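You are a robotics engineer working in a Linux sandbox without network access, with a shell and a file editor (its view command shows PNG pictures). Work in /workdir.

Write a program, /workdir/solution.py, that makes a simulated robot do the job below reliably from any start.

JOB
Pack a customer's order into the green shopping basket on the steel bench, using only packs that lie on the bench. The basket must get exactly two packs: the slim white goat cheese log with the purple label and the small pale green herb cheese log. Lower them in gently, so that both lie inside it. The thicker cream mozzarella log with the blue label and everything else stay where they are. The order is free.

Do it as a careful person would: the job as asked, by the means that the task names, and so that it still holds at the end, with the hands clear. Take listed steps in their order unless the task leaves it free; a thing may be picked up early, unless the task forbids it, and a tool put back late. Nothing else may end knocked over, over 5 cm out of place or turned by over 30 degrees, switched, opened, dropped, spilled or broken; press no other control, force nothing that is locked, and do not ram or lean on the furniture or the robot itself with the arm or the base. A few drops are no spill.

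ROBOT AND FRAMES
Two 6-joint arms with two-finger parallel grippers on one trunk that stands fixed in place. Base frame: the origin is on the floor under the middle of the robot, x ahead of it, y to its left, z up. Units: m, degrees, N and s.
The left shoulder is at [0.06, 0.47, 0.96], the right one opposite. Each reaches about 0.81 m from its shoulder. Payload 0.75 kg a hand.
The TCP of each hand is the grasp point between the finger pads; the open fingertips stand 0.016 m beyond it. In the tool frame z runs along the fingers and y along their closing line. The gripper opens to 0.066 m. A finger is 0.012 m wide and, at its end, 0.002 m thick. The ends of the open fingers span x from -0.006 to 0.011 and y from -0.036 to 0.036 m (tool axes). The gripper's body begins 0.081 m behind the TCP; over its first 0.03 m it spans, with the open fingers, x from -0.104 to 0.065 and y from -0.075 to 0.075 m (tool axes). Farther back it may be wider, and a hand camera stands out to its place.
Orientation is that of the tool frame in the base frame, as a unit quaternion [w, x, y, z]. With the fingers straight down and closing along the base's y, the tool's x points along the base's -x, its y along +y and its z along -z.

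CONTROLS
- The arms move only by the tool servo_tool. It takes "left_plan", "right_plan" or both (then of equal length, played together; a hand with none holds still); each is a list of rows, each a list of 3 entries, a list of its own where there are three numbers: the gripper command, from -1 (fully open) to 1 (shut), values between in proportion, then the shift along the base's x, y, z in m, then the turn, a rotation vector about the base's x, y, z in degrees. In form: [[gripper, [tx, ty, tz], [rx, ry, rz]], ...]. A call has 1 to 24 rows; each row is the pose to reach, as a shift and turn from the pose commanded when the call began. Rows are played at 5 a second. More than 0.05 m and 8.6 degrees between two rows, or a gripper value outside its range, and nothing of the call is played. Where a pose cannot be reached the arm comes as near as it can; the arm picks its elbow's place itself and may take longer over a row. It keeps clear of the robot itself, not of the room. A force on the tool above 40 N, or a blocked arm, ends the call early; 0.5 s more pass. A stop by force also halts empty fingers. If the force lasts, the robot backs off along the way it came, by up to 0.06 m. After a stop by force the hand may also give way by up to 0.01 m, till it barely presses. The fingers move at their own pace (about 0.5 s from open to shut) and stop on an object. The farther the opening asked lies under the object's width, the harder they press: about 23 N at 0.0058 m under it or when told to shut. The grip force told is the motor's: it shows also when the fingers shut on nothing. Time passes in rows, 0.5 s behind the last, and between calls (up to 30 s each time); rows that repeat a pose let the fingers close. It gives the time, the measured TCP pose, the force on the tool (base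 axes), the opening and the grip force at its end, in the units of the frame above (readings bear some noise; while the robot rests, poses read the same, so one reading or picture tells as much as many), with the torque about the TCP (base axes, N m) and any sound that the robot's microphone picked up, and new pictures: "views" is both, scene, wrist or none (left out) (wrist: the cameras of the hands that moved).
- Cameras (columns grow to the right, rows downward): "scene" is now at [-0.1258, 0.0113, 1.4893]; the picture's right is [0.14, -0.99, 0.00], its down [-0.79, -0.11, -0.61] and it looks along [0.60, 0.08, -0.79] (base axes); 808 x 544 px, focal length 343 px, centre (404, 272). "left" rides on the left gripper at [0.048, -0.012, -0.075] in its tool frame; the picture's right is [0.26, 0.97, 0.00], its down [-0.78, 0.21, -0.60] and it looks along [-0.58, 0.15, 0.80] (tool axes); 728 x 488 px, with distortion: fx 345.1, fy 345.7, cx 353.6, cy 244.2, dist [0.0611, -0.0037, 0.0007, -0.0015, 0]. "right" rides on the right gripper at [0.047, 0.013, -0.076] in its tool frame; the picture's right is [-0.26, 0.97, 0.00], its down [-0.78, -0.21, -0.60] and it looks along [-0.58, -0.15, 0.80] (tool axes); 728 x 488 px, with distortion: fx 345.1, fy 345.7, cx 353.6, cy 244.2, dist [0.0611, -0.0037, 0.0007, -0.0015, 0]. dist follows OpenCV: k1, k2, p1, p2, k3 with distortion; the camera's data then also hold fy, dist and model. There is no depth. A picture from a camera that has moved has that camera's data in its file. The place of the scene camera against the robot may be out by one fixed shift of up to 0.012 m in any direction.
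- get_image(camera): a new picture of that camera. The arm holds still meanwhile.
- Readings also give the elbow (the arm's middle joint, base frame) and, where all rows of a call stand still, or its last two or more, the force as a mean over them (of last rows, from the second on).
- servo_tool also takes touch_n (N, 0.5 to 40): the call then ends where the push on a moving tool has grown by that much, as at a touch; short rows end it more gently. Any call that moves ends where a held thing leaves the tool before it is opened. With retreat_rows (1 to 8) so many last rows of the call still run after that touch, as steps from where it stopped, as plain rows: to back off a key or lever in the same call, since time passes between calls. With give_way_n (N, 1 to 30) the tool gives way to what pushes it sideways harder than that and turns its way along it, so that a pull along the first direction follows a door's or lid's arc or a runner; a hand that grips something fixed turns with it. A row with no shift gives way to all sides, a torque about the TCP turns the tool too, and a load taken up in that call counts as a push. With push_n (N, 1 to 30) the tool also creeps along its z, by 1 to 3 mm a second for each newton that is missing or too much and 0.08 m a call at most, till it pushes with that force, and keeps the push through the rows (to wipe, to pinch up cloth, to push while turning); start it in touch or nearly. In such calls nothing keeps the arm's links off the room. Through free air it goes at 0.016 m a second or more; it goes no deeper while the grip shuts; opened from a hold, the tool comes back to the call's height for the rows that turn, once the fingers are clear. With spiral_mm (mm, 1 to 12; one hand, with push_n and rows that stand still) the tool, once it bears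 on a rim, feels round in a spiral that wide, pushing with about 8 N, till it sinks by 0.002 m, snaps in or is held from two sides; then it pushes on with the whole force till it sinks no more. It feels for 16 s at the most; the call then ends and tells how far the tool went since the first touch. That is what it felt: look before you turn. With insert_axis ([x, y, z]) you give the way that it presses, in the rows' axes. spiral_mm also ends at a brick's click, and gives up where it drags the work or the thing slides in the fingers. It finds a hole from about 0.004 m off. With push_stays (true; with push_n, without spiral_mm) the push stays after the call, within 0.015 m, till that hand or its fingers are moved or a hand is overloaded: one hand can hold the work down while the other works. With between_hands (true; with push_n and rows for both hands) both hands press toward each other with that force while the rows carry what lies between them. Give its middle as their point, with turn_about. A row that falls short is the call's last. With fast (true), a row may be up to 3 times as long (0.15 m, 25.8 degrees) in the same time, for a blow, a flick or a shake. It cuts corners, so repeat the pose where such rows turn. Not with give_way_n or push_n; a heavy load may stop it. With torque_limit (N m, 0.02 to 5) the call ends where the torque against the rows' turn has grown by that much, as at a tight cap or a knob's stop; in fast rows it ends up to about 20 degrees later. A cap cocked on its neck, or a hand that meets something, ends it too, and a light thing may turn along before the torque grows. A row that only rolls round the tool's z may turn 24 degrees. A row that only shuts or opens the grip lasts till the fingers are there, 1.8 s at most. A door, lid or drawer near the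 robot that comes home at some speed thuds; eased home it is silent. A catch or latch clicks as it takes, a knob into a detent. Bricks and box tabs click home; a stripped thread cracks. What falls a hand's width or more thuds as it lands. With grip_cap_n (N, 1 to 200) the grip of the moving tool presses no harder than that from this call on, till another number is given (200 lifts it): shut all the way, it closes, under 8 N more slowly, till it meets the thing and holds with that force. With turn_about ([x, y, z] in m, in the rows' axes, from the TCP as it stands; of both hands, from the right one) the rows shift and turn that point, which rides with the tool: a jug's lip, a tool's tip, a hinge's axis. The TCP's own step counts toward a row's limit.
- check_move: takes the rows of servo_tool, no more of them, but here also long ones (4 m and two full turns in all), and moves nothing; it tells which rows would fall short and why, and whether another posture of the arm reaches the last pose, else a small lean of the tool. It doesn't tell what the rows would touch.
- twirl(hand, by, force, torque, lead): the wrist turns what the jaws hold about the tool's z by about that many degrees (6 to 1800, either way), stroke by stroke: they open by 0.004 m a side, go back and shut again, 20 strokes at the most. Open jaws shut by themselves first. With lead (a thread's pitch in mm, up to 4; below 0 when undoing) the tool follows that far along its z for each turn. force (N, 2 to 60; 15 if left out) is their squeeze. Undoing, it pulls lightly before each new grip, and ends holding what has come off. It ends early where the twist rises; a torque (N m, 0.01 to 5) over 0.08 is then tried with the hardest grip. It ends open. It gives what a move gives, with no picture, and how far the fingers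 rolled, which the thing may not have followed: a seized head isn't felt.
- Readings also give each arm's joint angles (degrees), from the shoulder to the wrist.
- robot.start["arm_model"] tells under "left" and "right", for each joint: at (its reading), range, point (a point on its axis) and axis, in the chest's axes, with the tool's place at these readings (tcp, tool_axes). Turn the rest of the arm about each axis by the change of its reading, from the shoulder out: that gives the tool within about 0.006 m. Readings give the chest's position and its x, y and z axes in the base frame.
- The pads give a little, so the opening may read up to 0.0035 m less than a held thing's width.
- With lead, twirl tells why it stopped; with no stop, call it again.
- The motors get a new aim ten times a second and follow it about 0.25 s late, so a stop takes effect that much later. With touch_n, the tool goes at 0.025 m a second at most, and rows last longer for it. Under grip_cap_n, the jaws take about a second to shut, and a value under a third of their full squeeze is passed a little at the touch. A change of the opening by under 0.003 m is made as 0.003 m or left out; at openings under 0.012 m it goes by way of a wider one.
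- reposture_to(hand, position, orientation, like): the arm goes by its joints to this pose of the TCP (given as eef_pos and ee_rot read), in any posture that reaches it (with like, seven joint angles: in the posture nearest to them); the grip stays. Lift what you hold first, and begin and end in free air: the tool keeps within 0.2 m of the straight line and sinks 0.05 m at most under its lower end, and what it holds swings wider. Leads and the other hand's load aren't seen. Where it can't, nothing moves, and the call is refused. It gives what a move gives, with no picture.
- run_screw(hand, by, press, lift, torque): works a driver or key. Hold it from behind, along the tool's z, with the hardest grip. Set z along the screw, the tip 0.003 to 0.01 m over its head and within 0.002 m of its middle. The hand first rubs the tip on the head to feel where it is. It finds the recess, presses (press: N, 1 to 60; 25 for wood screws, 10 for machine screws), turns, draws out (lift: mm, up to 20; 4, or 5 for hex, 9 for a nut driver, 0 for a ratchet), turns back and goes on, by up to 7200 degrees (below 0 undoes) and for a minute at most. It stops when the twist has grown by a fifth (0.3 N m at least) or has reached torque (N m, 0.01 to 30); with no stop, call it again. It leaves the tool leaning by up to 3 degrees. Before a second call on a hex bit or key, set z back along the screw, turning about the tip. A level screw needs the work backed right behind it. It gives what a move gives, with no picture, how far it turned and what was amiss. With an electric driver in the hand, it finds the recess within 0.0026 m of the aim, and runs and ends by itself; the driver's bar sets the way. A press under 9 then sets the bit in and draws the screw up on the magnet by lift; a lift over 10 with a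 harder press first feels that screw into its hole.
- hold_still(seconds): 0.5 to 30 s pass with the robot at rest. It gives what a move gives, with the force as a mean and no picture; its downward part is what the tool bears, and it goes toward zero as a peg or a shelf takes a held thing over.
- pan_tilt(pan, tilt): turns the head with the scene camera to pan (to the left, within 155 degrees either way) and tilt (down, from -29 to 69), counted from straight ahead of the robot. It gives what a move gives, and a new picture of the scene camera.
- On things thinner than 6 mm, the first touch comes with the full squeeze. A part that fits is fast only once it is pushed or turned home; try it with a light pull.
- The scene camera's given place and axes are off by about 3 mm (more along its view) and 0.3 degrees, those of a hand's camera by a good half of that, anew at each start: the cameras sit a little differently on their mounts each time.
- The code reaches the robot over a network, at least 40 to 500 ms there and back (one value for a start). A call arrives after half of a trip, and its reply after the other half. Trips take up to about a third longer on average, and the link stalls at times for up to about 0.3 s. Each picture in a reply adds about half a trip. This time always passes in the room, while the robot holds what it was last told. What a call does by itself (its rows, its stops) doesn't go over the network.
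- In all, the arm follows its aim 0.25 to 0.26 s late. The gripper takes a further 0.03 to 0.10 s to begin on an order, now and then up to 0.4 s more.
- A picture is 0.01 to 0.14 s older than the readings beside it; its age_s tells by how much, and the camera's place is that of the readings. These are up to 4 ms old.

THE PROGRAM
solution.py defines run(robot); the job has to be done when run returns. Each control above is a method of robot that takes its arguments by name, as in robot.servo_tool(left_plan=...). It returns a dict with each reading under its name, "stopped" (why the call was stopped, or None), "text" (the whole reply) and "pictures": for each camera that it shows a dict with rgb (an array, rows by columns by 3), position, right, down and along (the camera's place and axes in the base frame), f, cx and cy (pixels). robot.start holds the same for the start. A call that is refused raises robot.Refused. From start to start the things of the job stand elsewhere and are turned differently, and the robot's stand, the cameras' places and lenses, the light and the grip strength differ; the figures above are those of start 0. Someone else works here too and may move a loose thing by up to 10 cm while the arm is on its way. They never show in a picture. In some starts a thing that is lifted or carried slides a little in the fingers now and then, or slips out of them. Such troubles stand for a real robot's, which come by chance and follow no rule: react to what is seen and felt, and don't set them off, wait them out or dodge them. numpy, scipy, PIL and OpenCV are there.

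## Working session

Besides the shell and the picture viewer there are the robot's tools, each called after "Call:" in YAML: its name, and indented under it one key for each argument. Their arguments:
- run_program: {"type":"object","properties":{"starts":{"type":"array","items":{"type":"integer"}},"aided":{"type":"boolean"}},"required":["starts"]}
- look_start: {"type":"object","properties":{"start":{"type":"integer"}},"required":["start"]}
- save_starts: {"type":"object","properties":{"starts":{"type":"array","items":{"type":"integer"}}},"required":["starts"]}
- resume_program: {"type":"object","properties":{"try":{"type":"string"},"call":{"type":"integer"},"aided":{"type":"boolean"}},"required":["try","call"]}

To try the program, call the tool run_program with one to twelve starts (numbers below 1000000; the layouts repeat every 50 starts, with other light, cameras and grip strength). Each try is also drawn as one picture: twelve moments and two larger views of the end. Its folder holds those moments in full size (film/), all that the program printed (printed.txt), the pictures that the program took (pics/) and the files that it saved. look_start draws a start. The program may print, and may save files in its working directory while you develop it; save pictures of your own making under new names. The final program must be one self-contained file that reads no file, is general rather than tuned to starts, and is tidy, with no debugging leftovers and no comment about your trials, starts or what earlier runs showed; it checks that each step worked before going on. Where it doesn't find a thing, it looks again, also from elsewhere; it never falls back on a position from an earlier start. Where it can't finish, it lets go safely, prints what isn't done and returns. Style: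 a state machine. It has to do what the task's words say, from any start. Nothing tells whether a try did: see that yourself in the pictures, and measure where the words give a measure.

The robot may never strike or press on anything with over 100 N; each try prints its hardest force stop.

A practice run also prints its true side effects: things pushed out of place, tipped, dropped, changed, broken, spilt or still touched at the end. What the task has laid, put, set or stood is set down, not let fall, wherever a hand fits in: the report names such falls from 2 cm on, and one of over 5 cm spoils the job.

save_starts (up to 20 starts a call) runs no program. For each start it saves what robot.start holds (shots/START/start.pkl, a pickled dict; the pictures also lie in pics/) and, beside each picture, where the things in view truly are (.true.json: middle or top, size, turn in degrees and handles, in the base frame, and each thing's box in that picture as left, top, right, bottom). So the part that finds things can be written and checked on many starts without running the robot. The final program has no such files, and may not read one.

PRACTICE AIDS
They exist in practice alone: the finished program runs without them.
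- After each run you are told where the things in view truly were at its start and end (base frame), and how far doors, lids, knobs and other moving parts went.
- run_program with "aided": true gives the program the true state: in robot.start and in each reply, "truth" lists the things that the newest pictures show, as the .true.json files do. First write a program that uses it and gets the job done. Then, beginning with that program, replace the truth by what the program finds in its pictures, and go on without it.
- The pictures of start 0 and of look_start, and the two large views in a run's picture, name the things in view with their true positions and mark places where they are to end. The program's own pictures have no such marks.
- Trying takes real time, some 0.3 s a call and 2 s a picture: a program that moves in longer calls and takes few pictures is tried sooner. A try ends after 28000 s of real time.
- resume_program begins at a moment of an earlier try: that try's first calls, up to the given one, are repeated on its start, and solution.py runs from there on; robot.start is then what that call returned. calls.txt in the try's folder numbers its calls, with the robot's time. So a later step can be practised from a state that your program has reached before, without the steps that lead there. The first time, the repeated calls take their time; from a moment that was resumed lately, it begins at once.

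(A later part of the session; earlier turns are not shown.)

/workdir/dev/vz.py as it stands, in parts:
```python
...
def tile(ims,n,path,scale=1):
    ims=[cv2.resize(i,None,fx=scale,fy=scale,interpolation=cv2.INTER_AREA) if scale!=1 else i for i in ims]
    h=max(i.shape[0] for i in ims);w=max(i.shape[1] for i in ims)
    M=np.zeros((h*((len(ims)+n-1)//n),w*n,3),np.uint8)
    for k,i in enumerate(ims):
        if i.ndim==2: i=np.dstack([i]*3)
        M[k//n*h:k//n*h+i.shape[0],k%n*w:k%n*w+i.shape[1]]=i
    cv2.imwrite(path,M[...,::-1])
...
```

```bash
cd /workdir; cat src/d_plan.py src/e_arm.py dev/rec.py dev/c1.py
```

```text
# ------------------------------------------------------------------------------------- planning

def search(cost, bounds, rounds=60):
    """The best parameters within bounds, for a cost that takes one row for each parameter."""
    return differential_evolution(cost, bounds, popsize=14, maxiter=rounds, tol=1e-4, seed=0, polish=False,
                                  vectorized=True, updating="deferred").x


def crowding(clearance, least):
    """The cost of a clearance: steep below the least that is wanted, and slight up to 2 cm more."""
    return 6 * np.maximum(least - clearance, 0) + 5 * np.maximum(least + 0.02 - clearance, 0) ** 2


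class Planner:
    """Finds tool poses and paths for one arm beside the basket or inside it."""

    def __init__(self, arm, room, neighbours, kind):
        self.arm, self.room, self.neighbours = arm, room, neighbours
        half = np.array([kind.length, kind.width, kind.height / 2]) / 2
        self.kind, self.log_points = kind, edge_points([(-half, half)], 0.05)

    def clearances(self, poses, held):
        """Those of hand, forearm and held log to the basket, that to other logs, and the joints' excess."""
        hand, forearm, excess = self.arm.body_points(poses)
        log = transform(poses @ held, self.log_points)
        low_parts = np.concatenate([hand[..., HAND_POINTS[:, 2] > -0.045, :], log], -2)
        to_logs = np.min([other.distance(low_parts).min(-1) for other in self.neighbours]
                         + [np.ones_like(excess)], axis=0)
        return self.room(hand).min(-1), self.room(forearm).min(-1), self.room(log).min(-1), to_logs, excess

    def cost(self, poses, held):
        hand, forearm, log, to_logs, excess = self.clearances(poses, held)
        return (crowding(hand, 0.015) + crowding(forearm, 0.01) + crowding(log, 0.008)
                + 0.3 * crowding(to_logs, 0.002) + excess)

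    def is_clear(self, poses, held):
        hand, forearm, _, _, excess = self.clearances(poses, held)
        return min(hand.min(), forearm.min()) > 0.004 and excess.max() < 0.03

    def way_out(self, start, held):
        """A bowed path from a low pose up to carrying height."""
        share = np.linspace(0, 1, 13)[:, None]

        def paths(p):
            straight, bow = p[:4].T[..., None, :], p[4:].T[..., None, :]
            x, y, lean_x, lean_y = np.moveaxis(share * straight + 4 * share * (1 - share) * bow, -1, 0)
            return displaced(start, vector(x, y, share[:, 0] * (CARRY_Z - start[2, 3])), vector(lean_x, lean_y, 0))

        def cost(p):
            effort = 0.2 * (p[[0, 1, 4, 5]] ** 2).sum(0) + 0.01 * (p[[2, 3, 6, 7]] ** 2).sum(0)
            return self.cost(paths(p)[:, 1:], held).sum(-1) / 3 + effort

        return paths(search(cost, [(-0.12, 0.12)] * 2 + [(-0.7, 0.7)] * 2 + [(-0.03, 0.03)] * 2 + [(-0.2, 0.2)] * 2, 30))


def grasp_pose(log_pose, flip, pitch, roll, depth, along=0.0):
    """The tool's pose on a log, whose middle then lies by depth beyond the TCP."""
    return (log_pose @ shift(x=along) @ turn(z=np.pi * flip) @ turn(x=roll) @ turn(y=np.pi + pitch)
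            @ shift(z=-depth))


def plan_grasp(planner, log, depth, along=0.0):
    """Which way round, and how leaned, the hand has most room on a log: flip, pitch and roll."""
    options = np.array(list(product((0, 1), np.arange(-40, 41, 5) * DEG, np.arange(-12, 13, 3) * DEG)))
    flip, pitch, roll = options.T
    poses = grasp_pose(log.pose, flip, pitch, roll, depth, along)
    held = np.linalg.inv(poses) @ log.pose
    twist = solve_joints(planner.arm.shoulder, poses)[0][:, 5]
    cost = (planner.cost(poses, held) + planner.cost(poses @ shift(z=-0.05), held)
            + 0.04 * pitch ** 2 + 0.4 * roll ** 2 + 0.0003 * twist ** 2)
    return options[np.argmin(cost)]


def plan_release(planner, basket, held):
    """The tool pose for letting go in the basket, and the gap left under the log there."""
    rest_z = BASKET_FLOOR_Z + planner.kind.height / 2

    def poses(p):
        x, y, yaw, lean_x, lean_y, gap = p
        middle = transform(basket.pose, vector(x, y, rest_z + gap).reshape(-1, 3)).reshape(np.shape(x) + (3,))
        return hanging_pose(middle, yaw, vector(lean_x, lean_y, 0)) @ frame(-origin(held))

    def cost(p):
        tool = poses(p)
        log = tool @ held
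        askew = 0.03 * log[:, 2, 0] ** 2 + 0.08 * log[:, 2, 1] ** 2
        tips = transform(tool, np.array([[0, -0.036, FINGERTIP], [0, 0.036, FINGERTIP]]))[..., 2].min(-1)
        return planner.cost(tool, held) + p[5] + askew + 6 * np.maximum(BASKET_FLOOR_Z + 0.002 - tips, 0)

    best = search(cost, [(-0.14, 0.14), (-0.08, 0.08), (-np.pi, np.pi), (-0.5, 0.5), (-0.5, 0.5), (0, 0.08)], 90)
    return poses(best), best[5]


# ---------------------------------------------------------------------------------------- robot

class Arm:
    """One arm.  Its poses are true ones: the readings with the joints' offsets taken out."""

    def __init__(self, rig, side):
        self.rig, self.side, self.sign = rig, side, SIDES[side]
        model = rig.reply["arm_model"][side]
        self.shoulder = np.add(model["point"][1], rig.reply["chest position"])
        self.offsets = np.zeros(6)
        self.mount = np.eye(4)
        self.calibrated = False
        self.grip = OPEN
        self.command = self.reading

    @property
    def reading(self):
        w, x, y, z = self.rig.reply[self.side + "_ee_rot"]
        return frame(self.rig.reply[self.side + "_eef_pos"], Rotation.from_quat([x, y, z, w]).as_rotvec())

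    @property
    def opening(self):
        return self.rig.reply[self.side + "_width"]

    @property
    def pose(self):
        return self.offset_pose(self.reading, self.offsets)

    @property
    def aim(self):
        return self.offset_pose(self.command, self.offsets)

    def offset_pose(self, pose, offsets):
        return link_frames(self.shoulder, solve_joints(self.shoulder, pose)[0] + offsets)[1]

    def body_points(self, poses):
        """Points on the hand and on the forearm at tool poses, and the joints' excess there."""
        joints, excess = solve_joints(self.shoulder, poses)
        forearm = link_frames(self.shoulder, joints)[0]
        return transform(poses, HAND_POINTS), transform(forearm, FOREARM_POINTS), excess

    def joint_path(self, start, end, steps=16):
        ends = solve_joints(self.shoulder, np.stack([start, end]))[0]
        return link_frames(self.shoulder, np.linspace(ends[0], ends[1], steps + 1))[1]

    def follow(self, path, speed=0.15, **options):
        """Command the tool along a path, starting and ending softly; tells why it stopped, or None."""
        poses = np.concatenate([self.command[None], self.offset_pose(path[1:], -self.offsets)])
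        steps, turns = np.diff(origin(poses), axis=0), rotation_between(poses[:-1], poses[1:])
        rows_per_step = np.maximum(np.linalg.norm(steps, axis=1) / (speed / 5),
                                   np.linalg.norm(turns, axis=1) / min(7.5 * DEG, speed)) + 1e-6
        run = np.r_[0, np.cumsum(rows_per_step)]
        count = int(np.ceil(run[-1])) + 2
        pace = np.minimum(np.minimum(np.arange(1, count + 1), np.arange(count, 0, -1)), 3)
        spots = np.interp(np.cumsum(pace) / pace.sum() * run[-1], run, np.arange(len(run)))
        index = np.minimum(spots.astype(int), len(steps) - 1)
        share = (spots - index)[:, None]
        rows = displaced(poses[index], share * steps[index], share * turns[index])
        for chunk in np.array_split(rows, int(np.ceil(count / 22))):
            stopped = self._play(chunk, **options)
            if stopped:
                return stopped
        return None

    def _play(self, poses, **options):
        shifts = origin(poses) - origin(self.command)
        turns = rotation_between(self.command, poses) / DEG
        plan = [[self.grip, a.tolist(), b.tolist()] for a, b in zip(shifts, turns)]
        reply = self.rig.call("servo_tool", **{self.side + "_plan": plan}, **options)
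        fell_short = np.linalg.norm(origin(self.reading) - origin(poses[-1])) > 0.04
        self.command = self.reading if reply["stopped"] or fell_short else poses[-1]
        return reply["stopped"] or ("the arm fell short" if fell_short else None)

    def swing_to(self, pose, **options):
        """Go to a pose by the joints, through free air."""
        return self.follow(self.joint_path(self.aim, pose), **options)

    def steer(self, path, **options):
        """Follow a path to its end, making up for how far the tool now lags behind its command."""
        lag = origin(self.aim) - origin(self.pose)
        return self.follow(displaced(path, lag), **options)

    def step_to(self, pose, **options):
        return self.steer(straight_path(self.pose, pose, 4), **options)

    def set_grip(self, grip, seconds):
        self.grip = grip
        return self._play(np.stack([self.command] * int(seconds * 5)), grip_cap_n=GRIP_N)


# ---- development recorder (not part of the solution)
import pickle as _pickle, zlib as _zlib
class Recorder:
    def __init__(self, robot):
        self._r = robot; self.start = robot.start; self.Refused = robot.Refused; self.log = [('start', {}, self._slim(robot.start))]
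    def _slim(self, d):
        d = dict(d); d['pictures'] = {c: dict(p, rgb=cv2.imencode('.png', p['rgb'], [cv2.IMWRITE_PNG_COMPRESSION, 1])[1]) for c, p in d.get('pictures', {}).items()}
        return d
    def __getattr__(self, name):
        def f(**kw):
            d = getattr(self._r, name)(**kw); self.log.append((name, kw, self._slim(d))); return d
        return f
    def note(self, tag, **kw): self.log.append(('note', dict(kw, tag=tag), None))
    def save(self): _pickle.dump(self.log, open('log.pkl', 'wb'))
def truth(d, name):
    for th in d['truth']:
        if th['name'] == name: return th
class Rig:
    def __init__(s, robot): s.robot, s.reply = robot, robot.start
    def call(s, name, **kw):
        s.reply = getattr(s.robot, name)(**kw); return s.reply
STATIONS = ((0.30,0.47,1.16,0,0,0),(0.22,0.38,1.13,0,0,0),(0.25,0.52,1.00,-10,0,0),(0.42,0.55,1.08,-25,0,0),(0.42,0.42,1.16,-65,-10,0),(0.26,0.30,1.20,-45,-15,-15),(0.33,0.16,1.20,-35,-15,-15),(0.24,0.36,1.16,-15,10,-10))
def run(robot):
    rec = Recorder(robot); rig = Rig(rec)
    try:
        arms = {s: Arm(rig, s) for s in SIDES}
        rig.call('pan_tilt', pan=0, tilt=47)
        t = truth(rig.reply, 'shopping basket'); basket = Basket(frame([*t['centre'][:2], 0], [0, 0, t['yaw']*DEG]))
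        for side, name, kind in (('right', 'herb log pack', HERB), ('left', 'goat log pack', GOAT)):
            arm = arms[side]; s = arm.sign
            for x, y, z, yaw, lx, ly in STATIONS:
                st = arm.swing_to(hanging_pose((x, s*y, z), s*yaw*DEG, (s*lx*DEG, ly*DEG, 0)), speed=0.2)
                if st: print(side, st)
                rec.note('station', side=side); rig.call('get_image', camera=side)
            rec.note('scene'); rig.call('get_image', camera='scene')
            t = truth(rig.reply, name) or truth(robot.start, name); log = Log(kind, frame(t['centre'], [0, 0, t['yaw']*DEG]))
            pl = Planner(arm, lambda P: basket.room_outside(P) - 0.012, [], kind)
            o = plan_grasp(pl, log, 0.005); g = grasp_pose(log.pose, *o, 0.005); held = np.linalg.inv(g) @ log.pose
            path = pl.way_out(g @ shift(z=-0.055), held)
            print(side, o[0], o[1:]/DEG, np.round([c.min() for c in pl.clearances(path, held)], 3))
            arm.swing_to(path[-1])
            for i, j in ((12, 7), (7, 3), (3, 0)):
                st = arm.follow(path[j:i+1][::-1], speed=0.1)
                if st: print(side, st)
                rec.note('near', side=side); rig.call('get_image', camera=side)
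            arm.follow(path); arm.swing_to(hanging_pose((0.22, s*0.55, 1.16), 0), speed=0.2)
        rec.note('scene'); rig.call('get_image', camera='scene')
    finally: rec.save()
```

Call:
run_program:
  starts: [0,1,2,3]
  aided: true

```text
start 0: the program ran to its end; ended at 67 s after 54 calls; force stops 0; side effects: none; picture: runs/007_start0/film.png
truly, at the start (base frame, m): goat log pack middle [0.38, 0.35, 0.821], turned -73.0 degrees; shopping basket middle [0.528, -0.031, 0.915], turned -179.0 degrees; herb log pack middle [0.436, -0.387, 0.821], turned -34.0 degrees; mozzarella log pack middle [0.49, -0.49, 0.825], turned 0.0 degrees
truly, at the end (base frame, m): goat log pack middle [0.38, 0.35, 0.821], turned -73.0 degrees; shopping basket middle [0.528, -0.031, 0.915], turned -179.0 degrees; herb log pack middle [0.516, -0.326, 0.821], turned -33.0 degrees; mozzarella log pack middle [0.49, -0.49, 0.825], turned 0.0 degrees
truly, parts that move: shopping basket right handle turns from 90 (shut) to -12 (open) degrees: 90 at the start, 90 to 90 on the way, 90 at the end; shopping basket left handle turns from 90 (shut) to -12 (open) degrees: 90 at the start, 90 to 90 on the way, 90 at the end; deli scale tare button slides from 0 (shut) to 2 (open) mm: -0 at the start, -0 to -0 on the way, -0 at the end
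right 0.0 [0. 0.] [0.11  0.153 0.135 1.    0.   ]
left 0.0 [0. 0.] [0.112 0.18  0.14  1.    0.   ]

start 1: the program ran to its end; ended at 78 s after 54 calls; force stops 0; side effects: none; picture: runs/007_start1/film.png
truly, at the start (base frame, m): goat log pack middle [0.378, 0.313, 0.821], turned 63.0 degrees; shopping basket middle [0.42, -0.02, 0.915], turned -90.0 degrees; herb log pack middle [0.339, -0.388, 0.821], turned -159.0 degrees; shopping basket right handle middle [0.421, -0.182, 1.034], turned to 90.0 degrees (shut 90.0, open -12.0); mozzarella log pack middle [0.39, -0.49, 0.825], turned 0.0 degrees; shopping basket left handle middle [0.421, 0.142, 1.034], turned to 90.0 degrees (shut 90.0, open -12.0); tub lid middle [0.57, -0.43, 0.851], turned -90.0 degrees; tub lid middle [0.58, -0.56, 0.86], turned -80.0 degrees; tub lid middle [0.575, -0.3, 0.885], turned -90.0 degrees; herb feta tub middle [0.57, -0.43, 0.826], turned -90.0 degrees; grated parmesan tub middle [0.58, -0.56, 0.831], turned -80.0 degrees; spare price tag middle [0.56, 0.52, 0.801], turned -90.0 degrees; expired brined feta tub middle [0.575, -0.3, 0.843], turned -90.0 degrees
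truly, at the end (base frame, m): goat log pack middle [0.378, 0.313, 0.821], turned 63.0 degrees; shopping basket middle [0.42, -0.02, 0.915], turned -90.0 degrees; herb log pack middle [0.339, -0.388, 0.821], turned -159.0 degrees; mozzarella log pack middle [0.39, -0.49, 0.825], turned 0.0 degrees; shopping basket right handle middle [0.421, -0.182, 1.034], turned to 90.0 degrees (shut 90.0, open -12.0)
truly, parts that move: shopping basket right handle turns from 90 (shut) to -12 (open) degrees: 90 at the start, 90 to 90 on the way, 90 at the end; shopping basket left handle turns from 90 (shut) to -12 (open) degrees: 90 at the start, 90 to 90 on the way, 90 at the end; deli scale tare button slides from 0 (shut) to 2 (open) mm: -0 at the start, -0 to -0 on the way, -0 at the end; sealer switch turns from -22 (shut) to 22 (open) degrees: -22 at the start, -22 to -22 on the way, -22 at the end
right 1.0 [0. 0.] [0.057 0.102 0.094 1.    0.   ]
left 0.0 [0. 0.] [0.036 0.069 0.029 1.    0.   ]

start 2: the program ran to its end; ended at 95 s after 54 calls; force stops 0; side effects: none; picture: runs/007_start2/film.png
truly, at the start (base frame, m): goat log pack middle [0.353, 0.396, 0.821], turned 129.0 degrees; shopping basket middle [0.42, 0.03, 0.915], turned -90.0 degrees; herb log pack middle [0.414, -0.287, 0.821], turned 85.0 degrees; shopping basket left handle middle [0.421, 0.192, 1.034], turned to 90.0 degrees (shut 90.0, open -12.0); mozzarella log pack middle [0.39, -0.44, 0.825], turned 0.0 degrees; shopping basket right handle middle [0.421, -0.132, 1.034], turned to 90.0 degrees (shut 90.0, open -12.0); tub lid middle [0.58, -0.51, 0.86], turned -80.0 degrees; tub lid middle [0.57, -0.38, 0.851], turned -90.0 degrees; grated parmesan tub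 middle [0.58, -0.51, 0.831], turned -80.0 degrees; herb feta tub middle [0.57, -0.38, 0.826], turned -90.0 degrees; tub lid middle [0.57, -0.65, 0.858], turned -90.0 degrees; fresh cut baby swiss wedge middle [0.578, 0.441, 0.818], turned -80.0 degrees; tub lid middle [0.575, -0.25, 0.885], turned -90.0 degrees
truly, at the end (base frame, m): goat log pack middle [0.353, 0.396, 0.821], turned 129.0 degrees; shopping basket middle [0.42, 0.03, 0.915], turned -90.0 degrees; herb log pack middle [0.414, -0.287, 0.821], turned 85.0 degrees; mozzarella log pack middle [0.39, -0.44, 0.825], turned 0.0 degrees; shopping basket left handle middle [0.421, 0.192, 1.034], turned to 90.0 degrees (shut 90.0, open -12.0)
truly, parts that move: shopping basket left handle turns from 90 (shut) to -12 (open) degrees: 90 at the start, 90 to 90 on the way, 90 at the end; shopping basket right handle turns from 90 (shut) to -12 (open) degrees: 90 at the start, 90 to 90 on the way, 90 at the end; deli scale tare button slides from 0 (shut) to 2 (open) mm: -0 at the start, -0 to -0 on the way, -0 at the end; sealer switch turns from -22 (shut) to 22 (open) degrees: -22 at the start, -22 to -22 on the way, -22 at the end
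right 1.0 [0. 0.] [0.031 0.053 0.04  1.    0.   ]
left 1.0 [0. 0.] [0.042 0.1   0.065 1.    0.   ]

start 3: the program ran to its end; ended at 68 s after 54 calls; force stops 0; side effects: none; picture: runs/007_start3/film.png
truly, at the start (base frame, m): goat log pack middle [0.297, 0.282, 0.821], turned 103.0 degrees; shopping basket middle [0.42, -0.07, 0.915], turned -90.0 degrees; herb log pack middle [0.443, -0.402, 0.821], turned -79.0 degrees; shopping basket right handle middle [0.421, -0.232, 1.034], turned to 90.0 degrees (shut 90.0, open -12.0); mozzarella log pack middle [0.39, -0.54, 0.825], turned 0.0 degrees; tub lid middle [0.575, -0.35, 0.885], turned -90.0 degrees; tub lid middle [0.57, -0.48, 0.851], turned -90.0 degrees; shopping basket left handle middle [0.421, 0.092, 1.034], turned to 90.0 degrees (shut 90.0, open -12.0); herb feta tub middle [0.57, -0.48, 0.826], turned -90.0 degrees; tub lid middle [0.58, -0.61, 0.86], turned -80.0 degrees; expired brined feta tub middle [0.575, -0.35, 0.843], turned -90.0 degrees; spare price tag middle [0.56, 0.47, 0.801], turned -90.0 degrees
truly, at the end (base frame, m): goat log pack middle [0.376, 0.319, 0.821], turned 104.0 degrees; shopping basket middle [0.42, -0.07, 0.915], turned -90.0 degrees; herb log pack middle [0.443, -0.402, 0.821], turned -79.0 degrees; mozzarella log pack middle [0.39, -0.54, 0.825], turned 0.0 degrees; shopping basket right handle middle [0.421, -0.232, 1.034], turned to 90.0 degrees (shut 90.0, open -12.0)
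truly, parts that move: shopping basket right handle turns from 90 (shut) to -12 (open) degrees: 90 at the start, 90 to 90 on the way, 90 at the end; shopping basket left handle turns from 90 (shut) to -12 (open) degrees: 90 at the start, 90 to 90 on the way, 90 at the end; deli scale tare button slides from 0 (shut) to 2 (open) mm: -0 at the start, -0 to -0 on the way, -0 at the end; sealer switch turns from -22 (shut) to 22 (open) degrees: -22 at the start, -22 to -22 on the way, -22 at the end
right 0.0 [0. 0.] [0.037 0.066 0.039 1.    0.   ]
left 1.0 [-5.  0.] [0.035 0.11  0.057 1.    0.   ]
```

View /workdir/runs/007_start1/film.png

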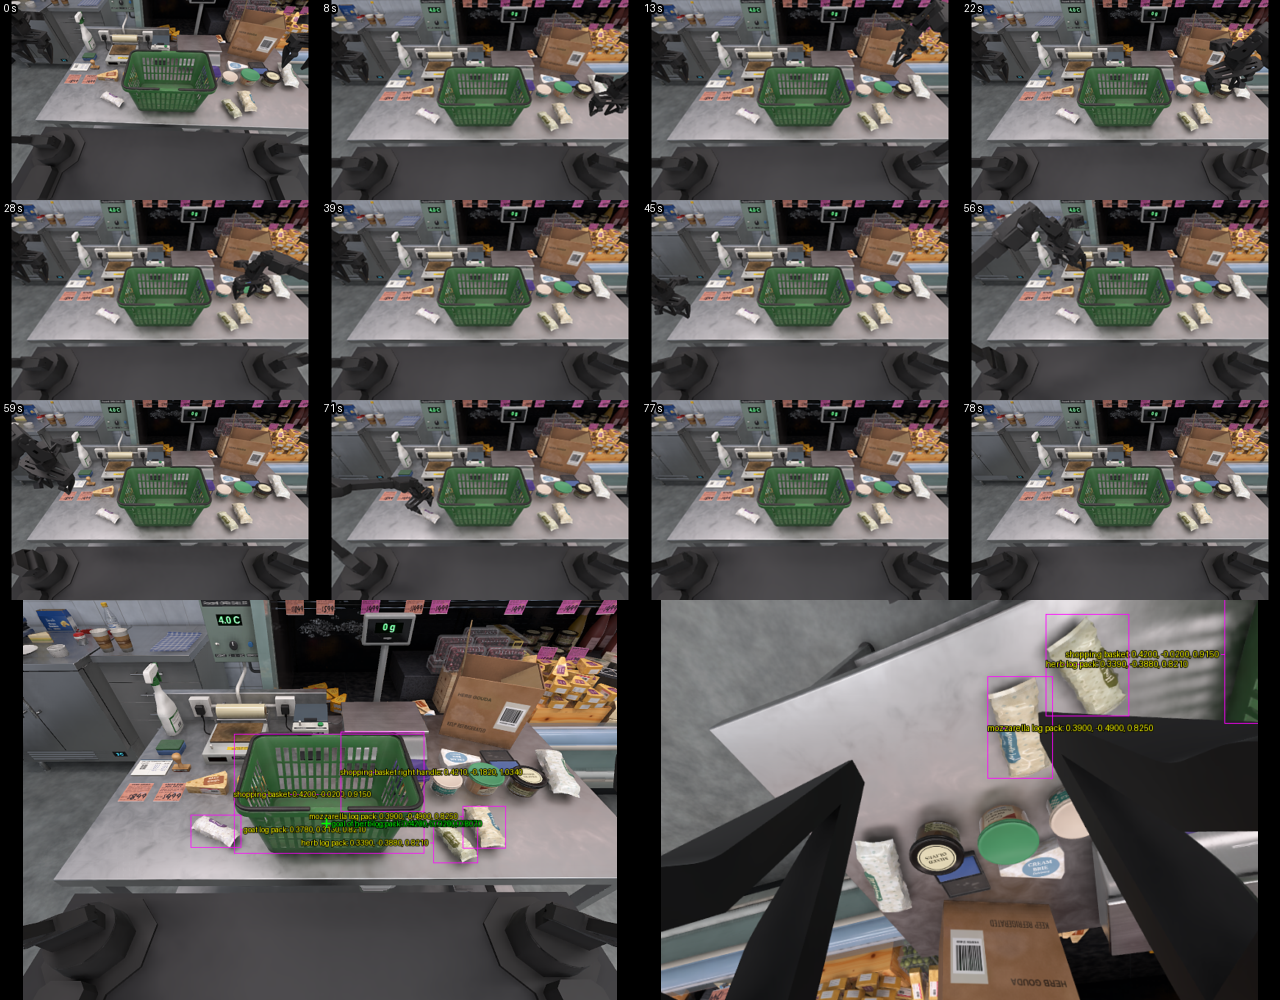

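Call:
run_program:
  starts: [4,5,6,7,8,9,10,11]
  aided: true

```text
start 4: the program ran to its end; ended at 71 s after 54 calls; force stops 0; side effects: none; picture: runs/008_start4/film.png
truly, at the start (base frame, m): goat log pack middle [0.415, 0.363, 0.821], turned 143.0 degrees; shopping basket middle [0.47, -0.02, 0.915], turned -90.0 degrees; herb log pack middle [0.475, -0.302, 0.821], turned -25.0 degrees; shopping basket right handle middle [0.471, -0.182, 1.034], turned to 90.0 degrees (shut 90.0, open -12.0); mozzarella log pack middle [0.44, -0.49, 0.825], turned 0.0 degrees; shopping basket left handle middle [0.471, 0.142, 1.034], turned to 90.0 degrees (shut 90.0, open -12.0); tub lid middle [0.62, -0.43, 0.851], turned -90.0 degrees
truly, at the end (base frame, m): goat log pack middle [0.415, 0.363, 0.821], turned 143.0 degrees; shopping basket middle [0.47, -0.02, 0.915], turned -90.0 degrees; herb log pack middle [0.475, -0.302, 0.821], turned -25.0 degrees; mozzarella log pack middle [0.44, -0.49, 0.825], turned 0.0 degrees
truly, parts that move: shopping basket right handle turns from 90 (shut) to -12 (open) degrees: 90 at the start, 90 to 90 on the way, 90 at the end; shopping basket left handle turns from 90 (shut) to -12 (open) degrees: 90 at the start, 90 to 90 on the way, 90 at the end; deli scale tare button slides from 0 (shut) to 2 (open) mm: -0 at the start, -0 to -0 on the way, -0 at the end; sealer switch turns from -22 (shut) to 22 (open) degrees: -22 at the start, -22 to -22 on the way, -22 at the end
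right 0.0 [25.  3.] [0.016 0.066 0.051 1.    0.   ]
left 1.0 [0. 0.] [0.072 0.117 0.089 1.    0.   ]

start 5: the program ran to its end; ended at 64 s after 54 calls; force stops 0; side effects: none; picture: runs/008_start5/film.png
truly, at the start (base frame, m): goat log pack middle [0.415, 0.471, 0.821], turned 10.0 degrees; shopping basket middle [0.451, 0.021, 0.915], turned 2.0 degrees; herb log pack middle [0.383, -0.269, 0.821], turned -11.0 degrees; mozzarella log pack middle [0.39, -0.44, 0.825], turned 0.0 degrees; tub lid middle [0.58, -0.51, 0.86], turned -80.0 degrees; tub lid middle [0.57, -0.38, 0.851], turned -90.0 degrees; grated parmesan tub middle [0.58, -0.51, 0.831], turned -80.0 degrees; herb feta tub middle [0.57, -0.38, 0.826], turned -90.0 degrees; tub lid middle [0.57, -0.65, 0.858], turned -90.0 degrees; fresh cut baby swiss wedge middle [0.578, 0.441, 0.818], turned -80.0 degrees; tub lid middle [0.575, -0.25, 0.885], turned -90.0 degrees
truly, at the end (base frame, m): goat log pack middle [0.415, 0.471, 0.821], turned 10.0 degrees; shopping basket middle [0.451, 0.021, 0.915], turned 2.0 degrees; herb log pack middle [0.383, -0.269, 0.821], turned -11.0 degrees; mozzarella log pack middle [0.39, -0.44, 0.825], turned 0.0 degrees
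truly, parts that move: shopping basket left handle turns from 90 (shut) to -12 (open) degrees: 90 at the start, 90 to 90 on the way, 90 at the end; shopping basket right handle turns from 90 (shut) to -12 (open) degrees: 90 at the start, 90 to 90 on the way, 90 at the end; deli scale tare button slides from 0 (shut) to 2 (open) mm: -0 at the start, -0 to -0 on the way, -0 at the end; sealer switch turns from -22 (shut) to 22 (open) degrees: -22 at the start, -22 to -22 on the way, -22 at the end
right 0.0 [0. 0.] [0.044 0.088 0.085 1.    0.   ]
left 0.0 [0. 0.] [0.209 0.249 0.254 1.    0.   ]

start 6: the program ran to its end; ended at 78 s after 54 calls; force stops 0; side effects: none; picture: runs/008_start6/film.png
truly, at the start (base frame, m): goat log pack middle [0.428, 0.331, 0.821], turned -148.0 degrees; shopping basket middle [0.432, -0.025, 0.915], turned 0.0 degrees; herb log pack middle [0.49, -0.258, 0.821], turned 34.0 degrees; mozzarella log pack middle [0.44, -0.44, 0.825], turned 0.0 degrees; tub lid middle [0.63, -0.51, 0.86], turned -80.0 degrees; tub lid middle [0.62, -0.38, 0.851], turned -90.0 degrees
truly, at the end (base frame, m): goat log pack middle [0.428, 0.331, 0.821], turned -148.0 degrees; shopping basket middle [0.432, -0.025, 0.915], turned 0.0 degrees; herb log pack middle [0.49, -0.258, 0.821], turned 34.0 degrees; mozzarella log pack middle [0.44, -0.44, 0.825], turned 0.0 degrees
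truly, parts that move: shopping basket left handle turns from 90 (shut) to -12 (open) degrees: 90 at the start, 90 to 90 on the way, 90 at the end; shopping basket right handle turns from 90 (shut) to -12 (open) degrees: 90 at the start, 90 to 90 on the way, 90 at the end; deli scale tare button slides from 0 (shut) to 2 (open) mm: -0 at the start, -0 to -0 on the way, -0 at the end; sealer switch turns from -22 (shut) to 22 (open) degrees: -22 at the start, -22 to -22 on the way, -22 at the end
right 0.0 [-10.   3.] [0.015 0.067 0.055 1.    0.   ]
left 1.0 [0. 0.] [0.111 0.154 0.134 1.    0.   ]

start 7: the program ran to its end; ended at 66 s after 54 calls; force stops 0; side effects: none; picture: runs/008_start7/film.png
truly, at the start (base frame, m): goat log pack middle [0.343, 0.288, 0.821], turned 24.0 degrees; shopping basket middle [0.42, -0.02, 0.915], turned -90.0 degrees; herb log pack middle [0.396, -0.32, 0.821], turned 179.0 degrees; shopping basket right handle middle [0.421, -0.182, 1.034], turned to 90.0 degrees (shut 90.0, open -12.0); mozzarella log pack middle [0.39, -0.49, 0.825], turned 0.0 degrees; shopping basket left handle middle [0.421, 0.142, 1.034], turned to 90.0 degrees (shut 90.0, open -12.0); tub lid middle [0.57, -0.43, 0.851], turned -90.0 degrees; tub lid middle [0.58, -0.56, 0.86], turned -80.0 degrees; tub lid middle [0.575, -0.3, 0.885], turned -90.0 degrees; herb feta tub middle [0.57, -0.43, 0.826], turned -90.0 degrees; grated parmesan tub middle [0.58, -0.56, 0.831], turned -80.0 degrees; spare price tag middle [0.56, 0.52, 0.801], turned -90.0 degrees; fresh cut baby swiss wedge middle [0.578, 0.391, 0.818], turned -80.0 degrees
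truly, at the end (base frame, m): goat log pack middle [0.343, 0.288, 0.821], turned 24.0 degrees; shopping basket middle [0.42, -0.02, 0.915], turned -90.0 degrees; herb log pack middle [0.396, -0.32, 0.821], turned 179.0 degrees; mozzarella log pack middle [0.39, -0.49, 0.825], turned 0.0 degrees; shopping basket right handle middle [0.421, -0.182, 1.034], turned to 90.0 degrees (shut 90.0, open -12.0)
truly, parts that move: shopping basket right handle turns from 90 (shut) to -12 (open) degrees: 90 at the start, 90 to 90 on the way, 90 at the end; shopping basket left handle turns from 90 (shut) to -12 (open) degrees: 90 at the start, 90 to 90 on the way, 90 at the end; deli scale tare button slides from 0 (shut) to 2 (open) mm: -0 at the start, -0 to -0 on the way, -0 at the end; sealer switch turns from -22 (shut) to 22 (open) degrees: -22 at the start, -22 to -22 on the way, -22 at the end
right 1.0 [0. 6.] [0.016 0.06  0.083 1.    0.   ]
left 0.0 [10.  0.] [0.014 0.06  0.066 1.    0.   ]

start 8: the program ran to its end; ended at 66 s after 54 calls; force stops 0; side effects: none; picture: runs/008_start8/film.png
truly, at the start (base frame, m): goat log pack middle [0.364, 0.363, 0.821], turned -57.0 degrees; shopping basket middle [0.42, -0.02, 0.915], turned -90.0 degrees; herb log pack middle [0.419, -0.387, 0.821], turned 7.0 degrees; shopping basket right handle middle [0.421, -0.182, 1.034], turned to 90.0 degrees (shut 90.0, open -12.0); mozzarella log pack middle [0.39, -0.49, 0.825], turned 0.0 degrees; shopping basket left handle middle [0.421, 0.142, 1.034], turned to 90.0 degrees (shut 90.0, open -12.0); tub lid middle [0.57, -0.43, 0.851], turned -90.0 degrees; tub lid middle [0.58, -0.56, 0.86], turned -80.0 degrees; tub lid middle [0.575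, -0.3, 0.885], turned -90.0 degrees; herb feta tub middle [0.57, -0.43, 0.826], turned -90.0 degrees; grated parmesan tub middle [0.58, -0.56, 0.831], turned -80.0 degrees; spare price tag middle [0.56, 0.52, 0.801], turned -90.0 degrees; fresh cut baby swiss wedge middle [0.578, 0.391, 0.818], turned -80.0 degrees; expired brined feta tub middle [0.575, -0.3, 0.843], turned -90.0 degrees
truly, at the end (base frame, m): goat log pack middle [0.364, 0.363, 0.821], turned -57.0 degrees; shopping basket middle [0.42, -0.02, 0.915], turned -90.0 degrees; herb log pack middle [0.419, -0.387, 0.821], turned 7.0 degrees; mozzarella log pack middle [0.39, -0.49, 0.825], turned 0.0 degrees; shopping basket right handle middle [0.421, -0.182, 1.034], turned to 90.0 degrees (shut 90.0, open -12.0)
truly, parts that move: shopping basket right handle turns from 90 (shut) to -12 (open) degrees: 90 at the start, 90 to 90 on the way, 90 at the end; shopping basket left handle turns from 90 (shut) to -12 (open) degrees: 90 at the start, 90 to 90 on the way, 90 at the end; deli scale tare button slides from 0 (shut) to 2 (open) mm: -0 at the start, -0 to -0 on the way, -0 at the end; sealer switch turns from -22 (shut) to 22 (open) degrees: -22 at the start, -22 to -22 on the way, -22 at the end
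right 0.0 [0. 0.] [0.061 0.101 0.108 1.    0.   ]
left 0.0 [0. 0.] [0.055 0.117 0.08  1.    0.   ]

start 9: the program ran to its end; ended at 70 s after 54 calls; force stops 0; side effects: none; picture: runs/008_start9/film.png
truly, at the start (base frame, m): goat log pack middle [0.396, 0.233, 0.821], turned -165.0 degrees; shopping basket middle [0.47, -0.07, 0.915], turned -90.0 degrees; herb log pack middle [0.463, -0.398, 0.821], turned 50.0 degrees; shopping basket right handle middle [0.471, -0.232, 1.034], turned to 90.0 degrees (shut 90.0, open -12.0); shopping basket left handle middle [0.471, 0.092, 1.034], turned to 90.0 degrees (shut 90.0, open -12.0)
truly, at the end (base frame, m): goat log pack middle [0.396, 0.233, 0.821], turned -165.0 degrees; shopping basket middle [0.47, -0.07, 0.915], turned -90.0 degrees; herb log pack middle [0.463, -0.398, 0.821], turned 50.0 degrees; mozzarella log pack middle [0.44, -0.54, 0.825], turned 0.0 degrees; shopping basket right handle middle [0.471, -0.232, 1.034], turned to 90.0 degrees (shut 90.0, open -12.0)
truly, parts that move: shopping basket right handle turns from 90 (shut) to -12 (open) degrees: 90 at the start, 90 to 90 on the way, 90 at the end; shopping basket left handle turns from 90 (shut) to -12 (open) degrees: 90 at the start, 90 to 90 on the way, 90 at the end; deli scale tare button slides from 0 (shut) to 2 (open) mm: -0 at the start, -0 to -0 on the way, -0 at the end; sealer switch turns from -22 (shut) to 22 (open) degrees: -22 at the start, -22 to -22 on the way, -22 at the end
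right 0.0 [-10.   0.] [0.029 0.093 0.054 1.    0.   ]
left 1.0 [15. -3.] [0.016 0.063 0.071 1.    0.   ]

start 10: the program ran to its end; ended at 79 s after 54 calls; force stops 0; side effects: none; picture: runs/008_start10/film.png
truly, at the start (base frame, m): goat log pack middle [0.5, 0.329, 0.821], turned -88.0 degrees; shopping basket middle [0.47, -0.02, 0.915], turned -90.0 degrees; herb log pack middle [0.379, -0.357, 0.821], turned -82.0 degrees; mozzarella log pack middle [0.44, -0.49, 0.825], turned 0.0 degrees; shopping basket right handle middle [0.471, -0.182, 1.034], turned to 90.0 degrees (shut 90.0, open -12.0); shopping basket left handle middle [0.471, 0.142, 1.034], turned to 90.0 degrees (shut 90.0, open -12.0); tub lid middle [0.62, -0.43, 0.851], turned -90.0 degrees; tub lid middle [0.63, -0.56, 0.86], turned -80.0 degrees
truly, at the end (base frame, m): goat log pack middle [0.5, 0.329, 0.821], turned -88.0 degrees; shopping basket middle [0.47, -0.02, 0.915], turned -90.0 degrees; herb log pack middle [0.379, -0.357, 0.821], turned -82.0 degrees; mozzarella log pack middle [0.44, -0.49, 0.825], turned 0.0 degrees
truly, parts that move: shopping basket right handle turns from 90 (shut) to -12 (open) degrees: 90 at the start, 90 to 90 on the way, 90 at the end; shopping basket left handle turns from 90 (shut) to -12 (open) degrees: 90 at the start, 90 to 90 on the way, 90 at the end; deli scale tare button slides from 0 (shut) to 2 (open) mm: -0 at the start, -0 to -0 on the way, -0 at the end; sealer switch turns from -22 (shut) to 22 (open) degrees: -22 at the start, -22 to -22 on the way, -22 at the end; printer switch turns from -22 (shut) to 22 (open) degrees: -22 at the start, -22 to -22 on the way, -22 at the end
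right 0.0 [0. 0.] [0.041 0.072 0.041 1.    0.   ]
left 0.0 [-5.  0.] [0.032 0.103 0.057 1.    0.   ]

start 11: the program ran to its end; ended at 73 s after 54 calls; force stops 0; side effects: none; picture: runs/008_start11/film.png
truly, at the start (base frame, m): goat log pack middle [0.357, 0.267, 0.821], turned 58.0 degrees; shopping basket middle [0.445, -0.111, 0.915], turned 3.0 degrees; herb log pack middle [0.42, -0.412, 0.821], turned 5.0 degrees; mozzarella log pack middle [0.39, -0.54, 0.825], turned 0.0 degrees; shopping basket left handle middle [0.283, -0.119, 1.034], turned to 90.0 degrees (shut 90.0, open -12.0); tub lid middle [0.575, -0.35, 0.885], turned -90.0 degrees; tub lid middle [0.57, -0.48, 0.851], turned -90.0 degrees; herb feta tub middle [0.57, -0.48, 0.826], turned -90.0 degrees; tub lid middle [0.58, -0.61, 0.86], turned -80.0 degrees; expired brined feta tub middle [0.575, -0.35, 0.843], turned -90.0 degrees; spare price tag middle [0.56, 0.47, 0.801], turned -90.0 degrees
truly, at the end (base frame, m): goat log pack middle [0.357, 0.267, 0.821], turned 58.0 degrees; shopping basket middle [0.445, -0.111, 0.915], turned 3.0 degrees; herb log pack middle [0.436, -0.34, 0.821], turned 3.0 degrees; mozzarella log pack middle [0.39, -0.54, 0.825], turned 0.0 degrees
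truly, parts that move: shopping basket left handle turns from 90 (shut) to -12 (open) degrees: 90 at the start, 90 to 90 on the way, 90 at the end; deli scale tare button slides from 0 (shut) to 2 (open) mm: -0 at the start, -0 to -0 on the way, -0 at the end; shopping basket right handle turns from 90 (shut) to -12 (open) degrees: 90 at the start, 90 to 90 on the way, 90 at the end; sealer switch turns from -22 (shut) to 22 (open) degrees: -22 at the start, -22 to -22 on the way, -22 at the end
right 0.0 [0. 0.] [0.059 0.098 0.109 1.    0.   ]
left 1.0 [0. 0.] [0.119 0.178 0.143 1.    0.   ]
```

```bash
cd /workdir; cat dev/vz.py; cat > dev/data.py <<'E'
import pickle, glob, cv2, numpy as np, json
def dec(d):
    d=dict(d); d['pictures']={c:dict(p,rgb=cv2.imdecode(p['rgb'],cv2.IMREAD_UNCHANGED)) for c,p in d.get('pictures',{}).items()}
    return d
def rundir(S):
    return sorted(glob.glob(f'/workdir/runs/00[78]_start{S}'))[-1]
def load(S):
    log=pickle.load(open(rundir(S)+'/log.pkl','rb'))
    out={'start':dec(log[0][2]),'station':{'left':[],'right':[]},'near':{'left':[],'right':[]},'scene':[]}
    for i,(n,kw,d) in enumerate(log):
        if n=='pan_tilt': out['scene'].append(dec(d))
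        if n=='note':
            r=dec(log[i+1][2])
            if kw['tag']=='scene': out['scene'].append(r)
            else: out[kw['tag']][kw['side']].append(r)
    return out
def truth(d,name):
    for th in d['truth']:
        if th['name']==name: return th
E
cat > /tmp/v.py <<'E'
import sys; sys.path.insert(0,'/workdir/dev')
from data import *; from vz import *
D=load(int(sys.argv[1])); side=sys.argv[2]
ims=[r['pictures'][side]['rgb'] for r in D['station'][side]+D['near'][side]]+[D['scene'][0]['pictures']['scene']['rgb'][:488,40:768]]
tile(ims,3,'/workdir/pics/t.png',0.7)
E
python3 /tmp/v.py 4 right
```

```text
import numpy as np, cv2, pickle, json
from scipy.spatial.transform import Rotation as Rot
def proj(cam,P):
    P=np.atleast_2d(P)-np.array(cam['position'])
    x=P@np.array(cam['right']);y=P@np.array(cam['down']);z=P@np.array(cam['along'])
    x=x/z;y=y/z
    if 'dist' in cam:
        k1,k2,p1,p2,k3=cam['dist'];r=x*x+y*y;g=1+r*(k1+r*(k2+r*k3))
        x,y=x*g+2*p1*x*y+p2*(r+2*x*x),y*g+p1*(r+2*y*y)+2*p2*x*y
    return np.stack([cam['f']*x+cam['cx'],cam.get('fy',cam['f'])*y+cam['cy']],1)
def poly(im,cam,P,col,closed=True,s=1):
    P=np.array(P,float); 
    if closed: P=np.vstack([P,P[:1]])
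    Q=np.vstack([np.linspace(a,b,8) for a,b in zip(P[:-1],P[1:])])
    cv2.polylines(im,[np.round(((proj(cam,Q)+.5)*s-.5)*16).astype(np.int32)],False,col,1,cv2.LINE_AA,4)
def rect(c,yaw,l,w,z):
    a=np.radians(yaw);u=np.array([np.cos(a),np.sin(a),0]);v=np.array([-np.sin(a),np.cos(a),0]);c=np.array([c[0],c[1],z])
    return [c+u*l/2*i+v*w/2*j for i,j in((1,1),(1,-1),(-1,-1),(-1,1))]
def tile(ims,n,path,scale=1):
    ims=[cv2.resize(i,None,fx=scale,fy=scale,interpolation=cv2.INTER_AREA) if scale!=1 else i for i in ims]
    h=max(i.shape[0] for i in ims);w=max(i.shape[1] for i in ims)
    M=np.zeros((h*((len(ims)+n-1)//n),w*n,3),np.uint8)
    for k,i in enumerate(ims):
        if i.ndim==2: i=np.dstack([i]*3)
        M[k//n*h:k//n*h+i.shape[0],k%n*w:k%n*w+i.shape[1]]=i
    cv2.imwrite(path,M[...,::-1])
def q2R(q): return Rot.from_quat([q[1],q[2],q[3],q[0]]).as_matrix()
```

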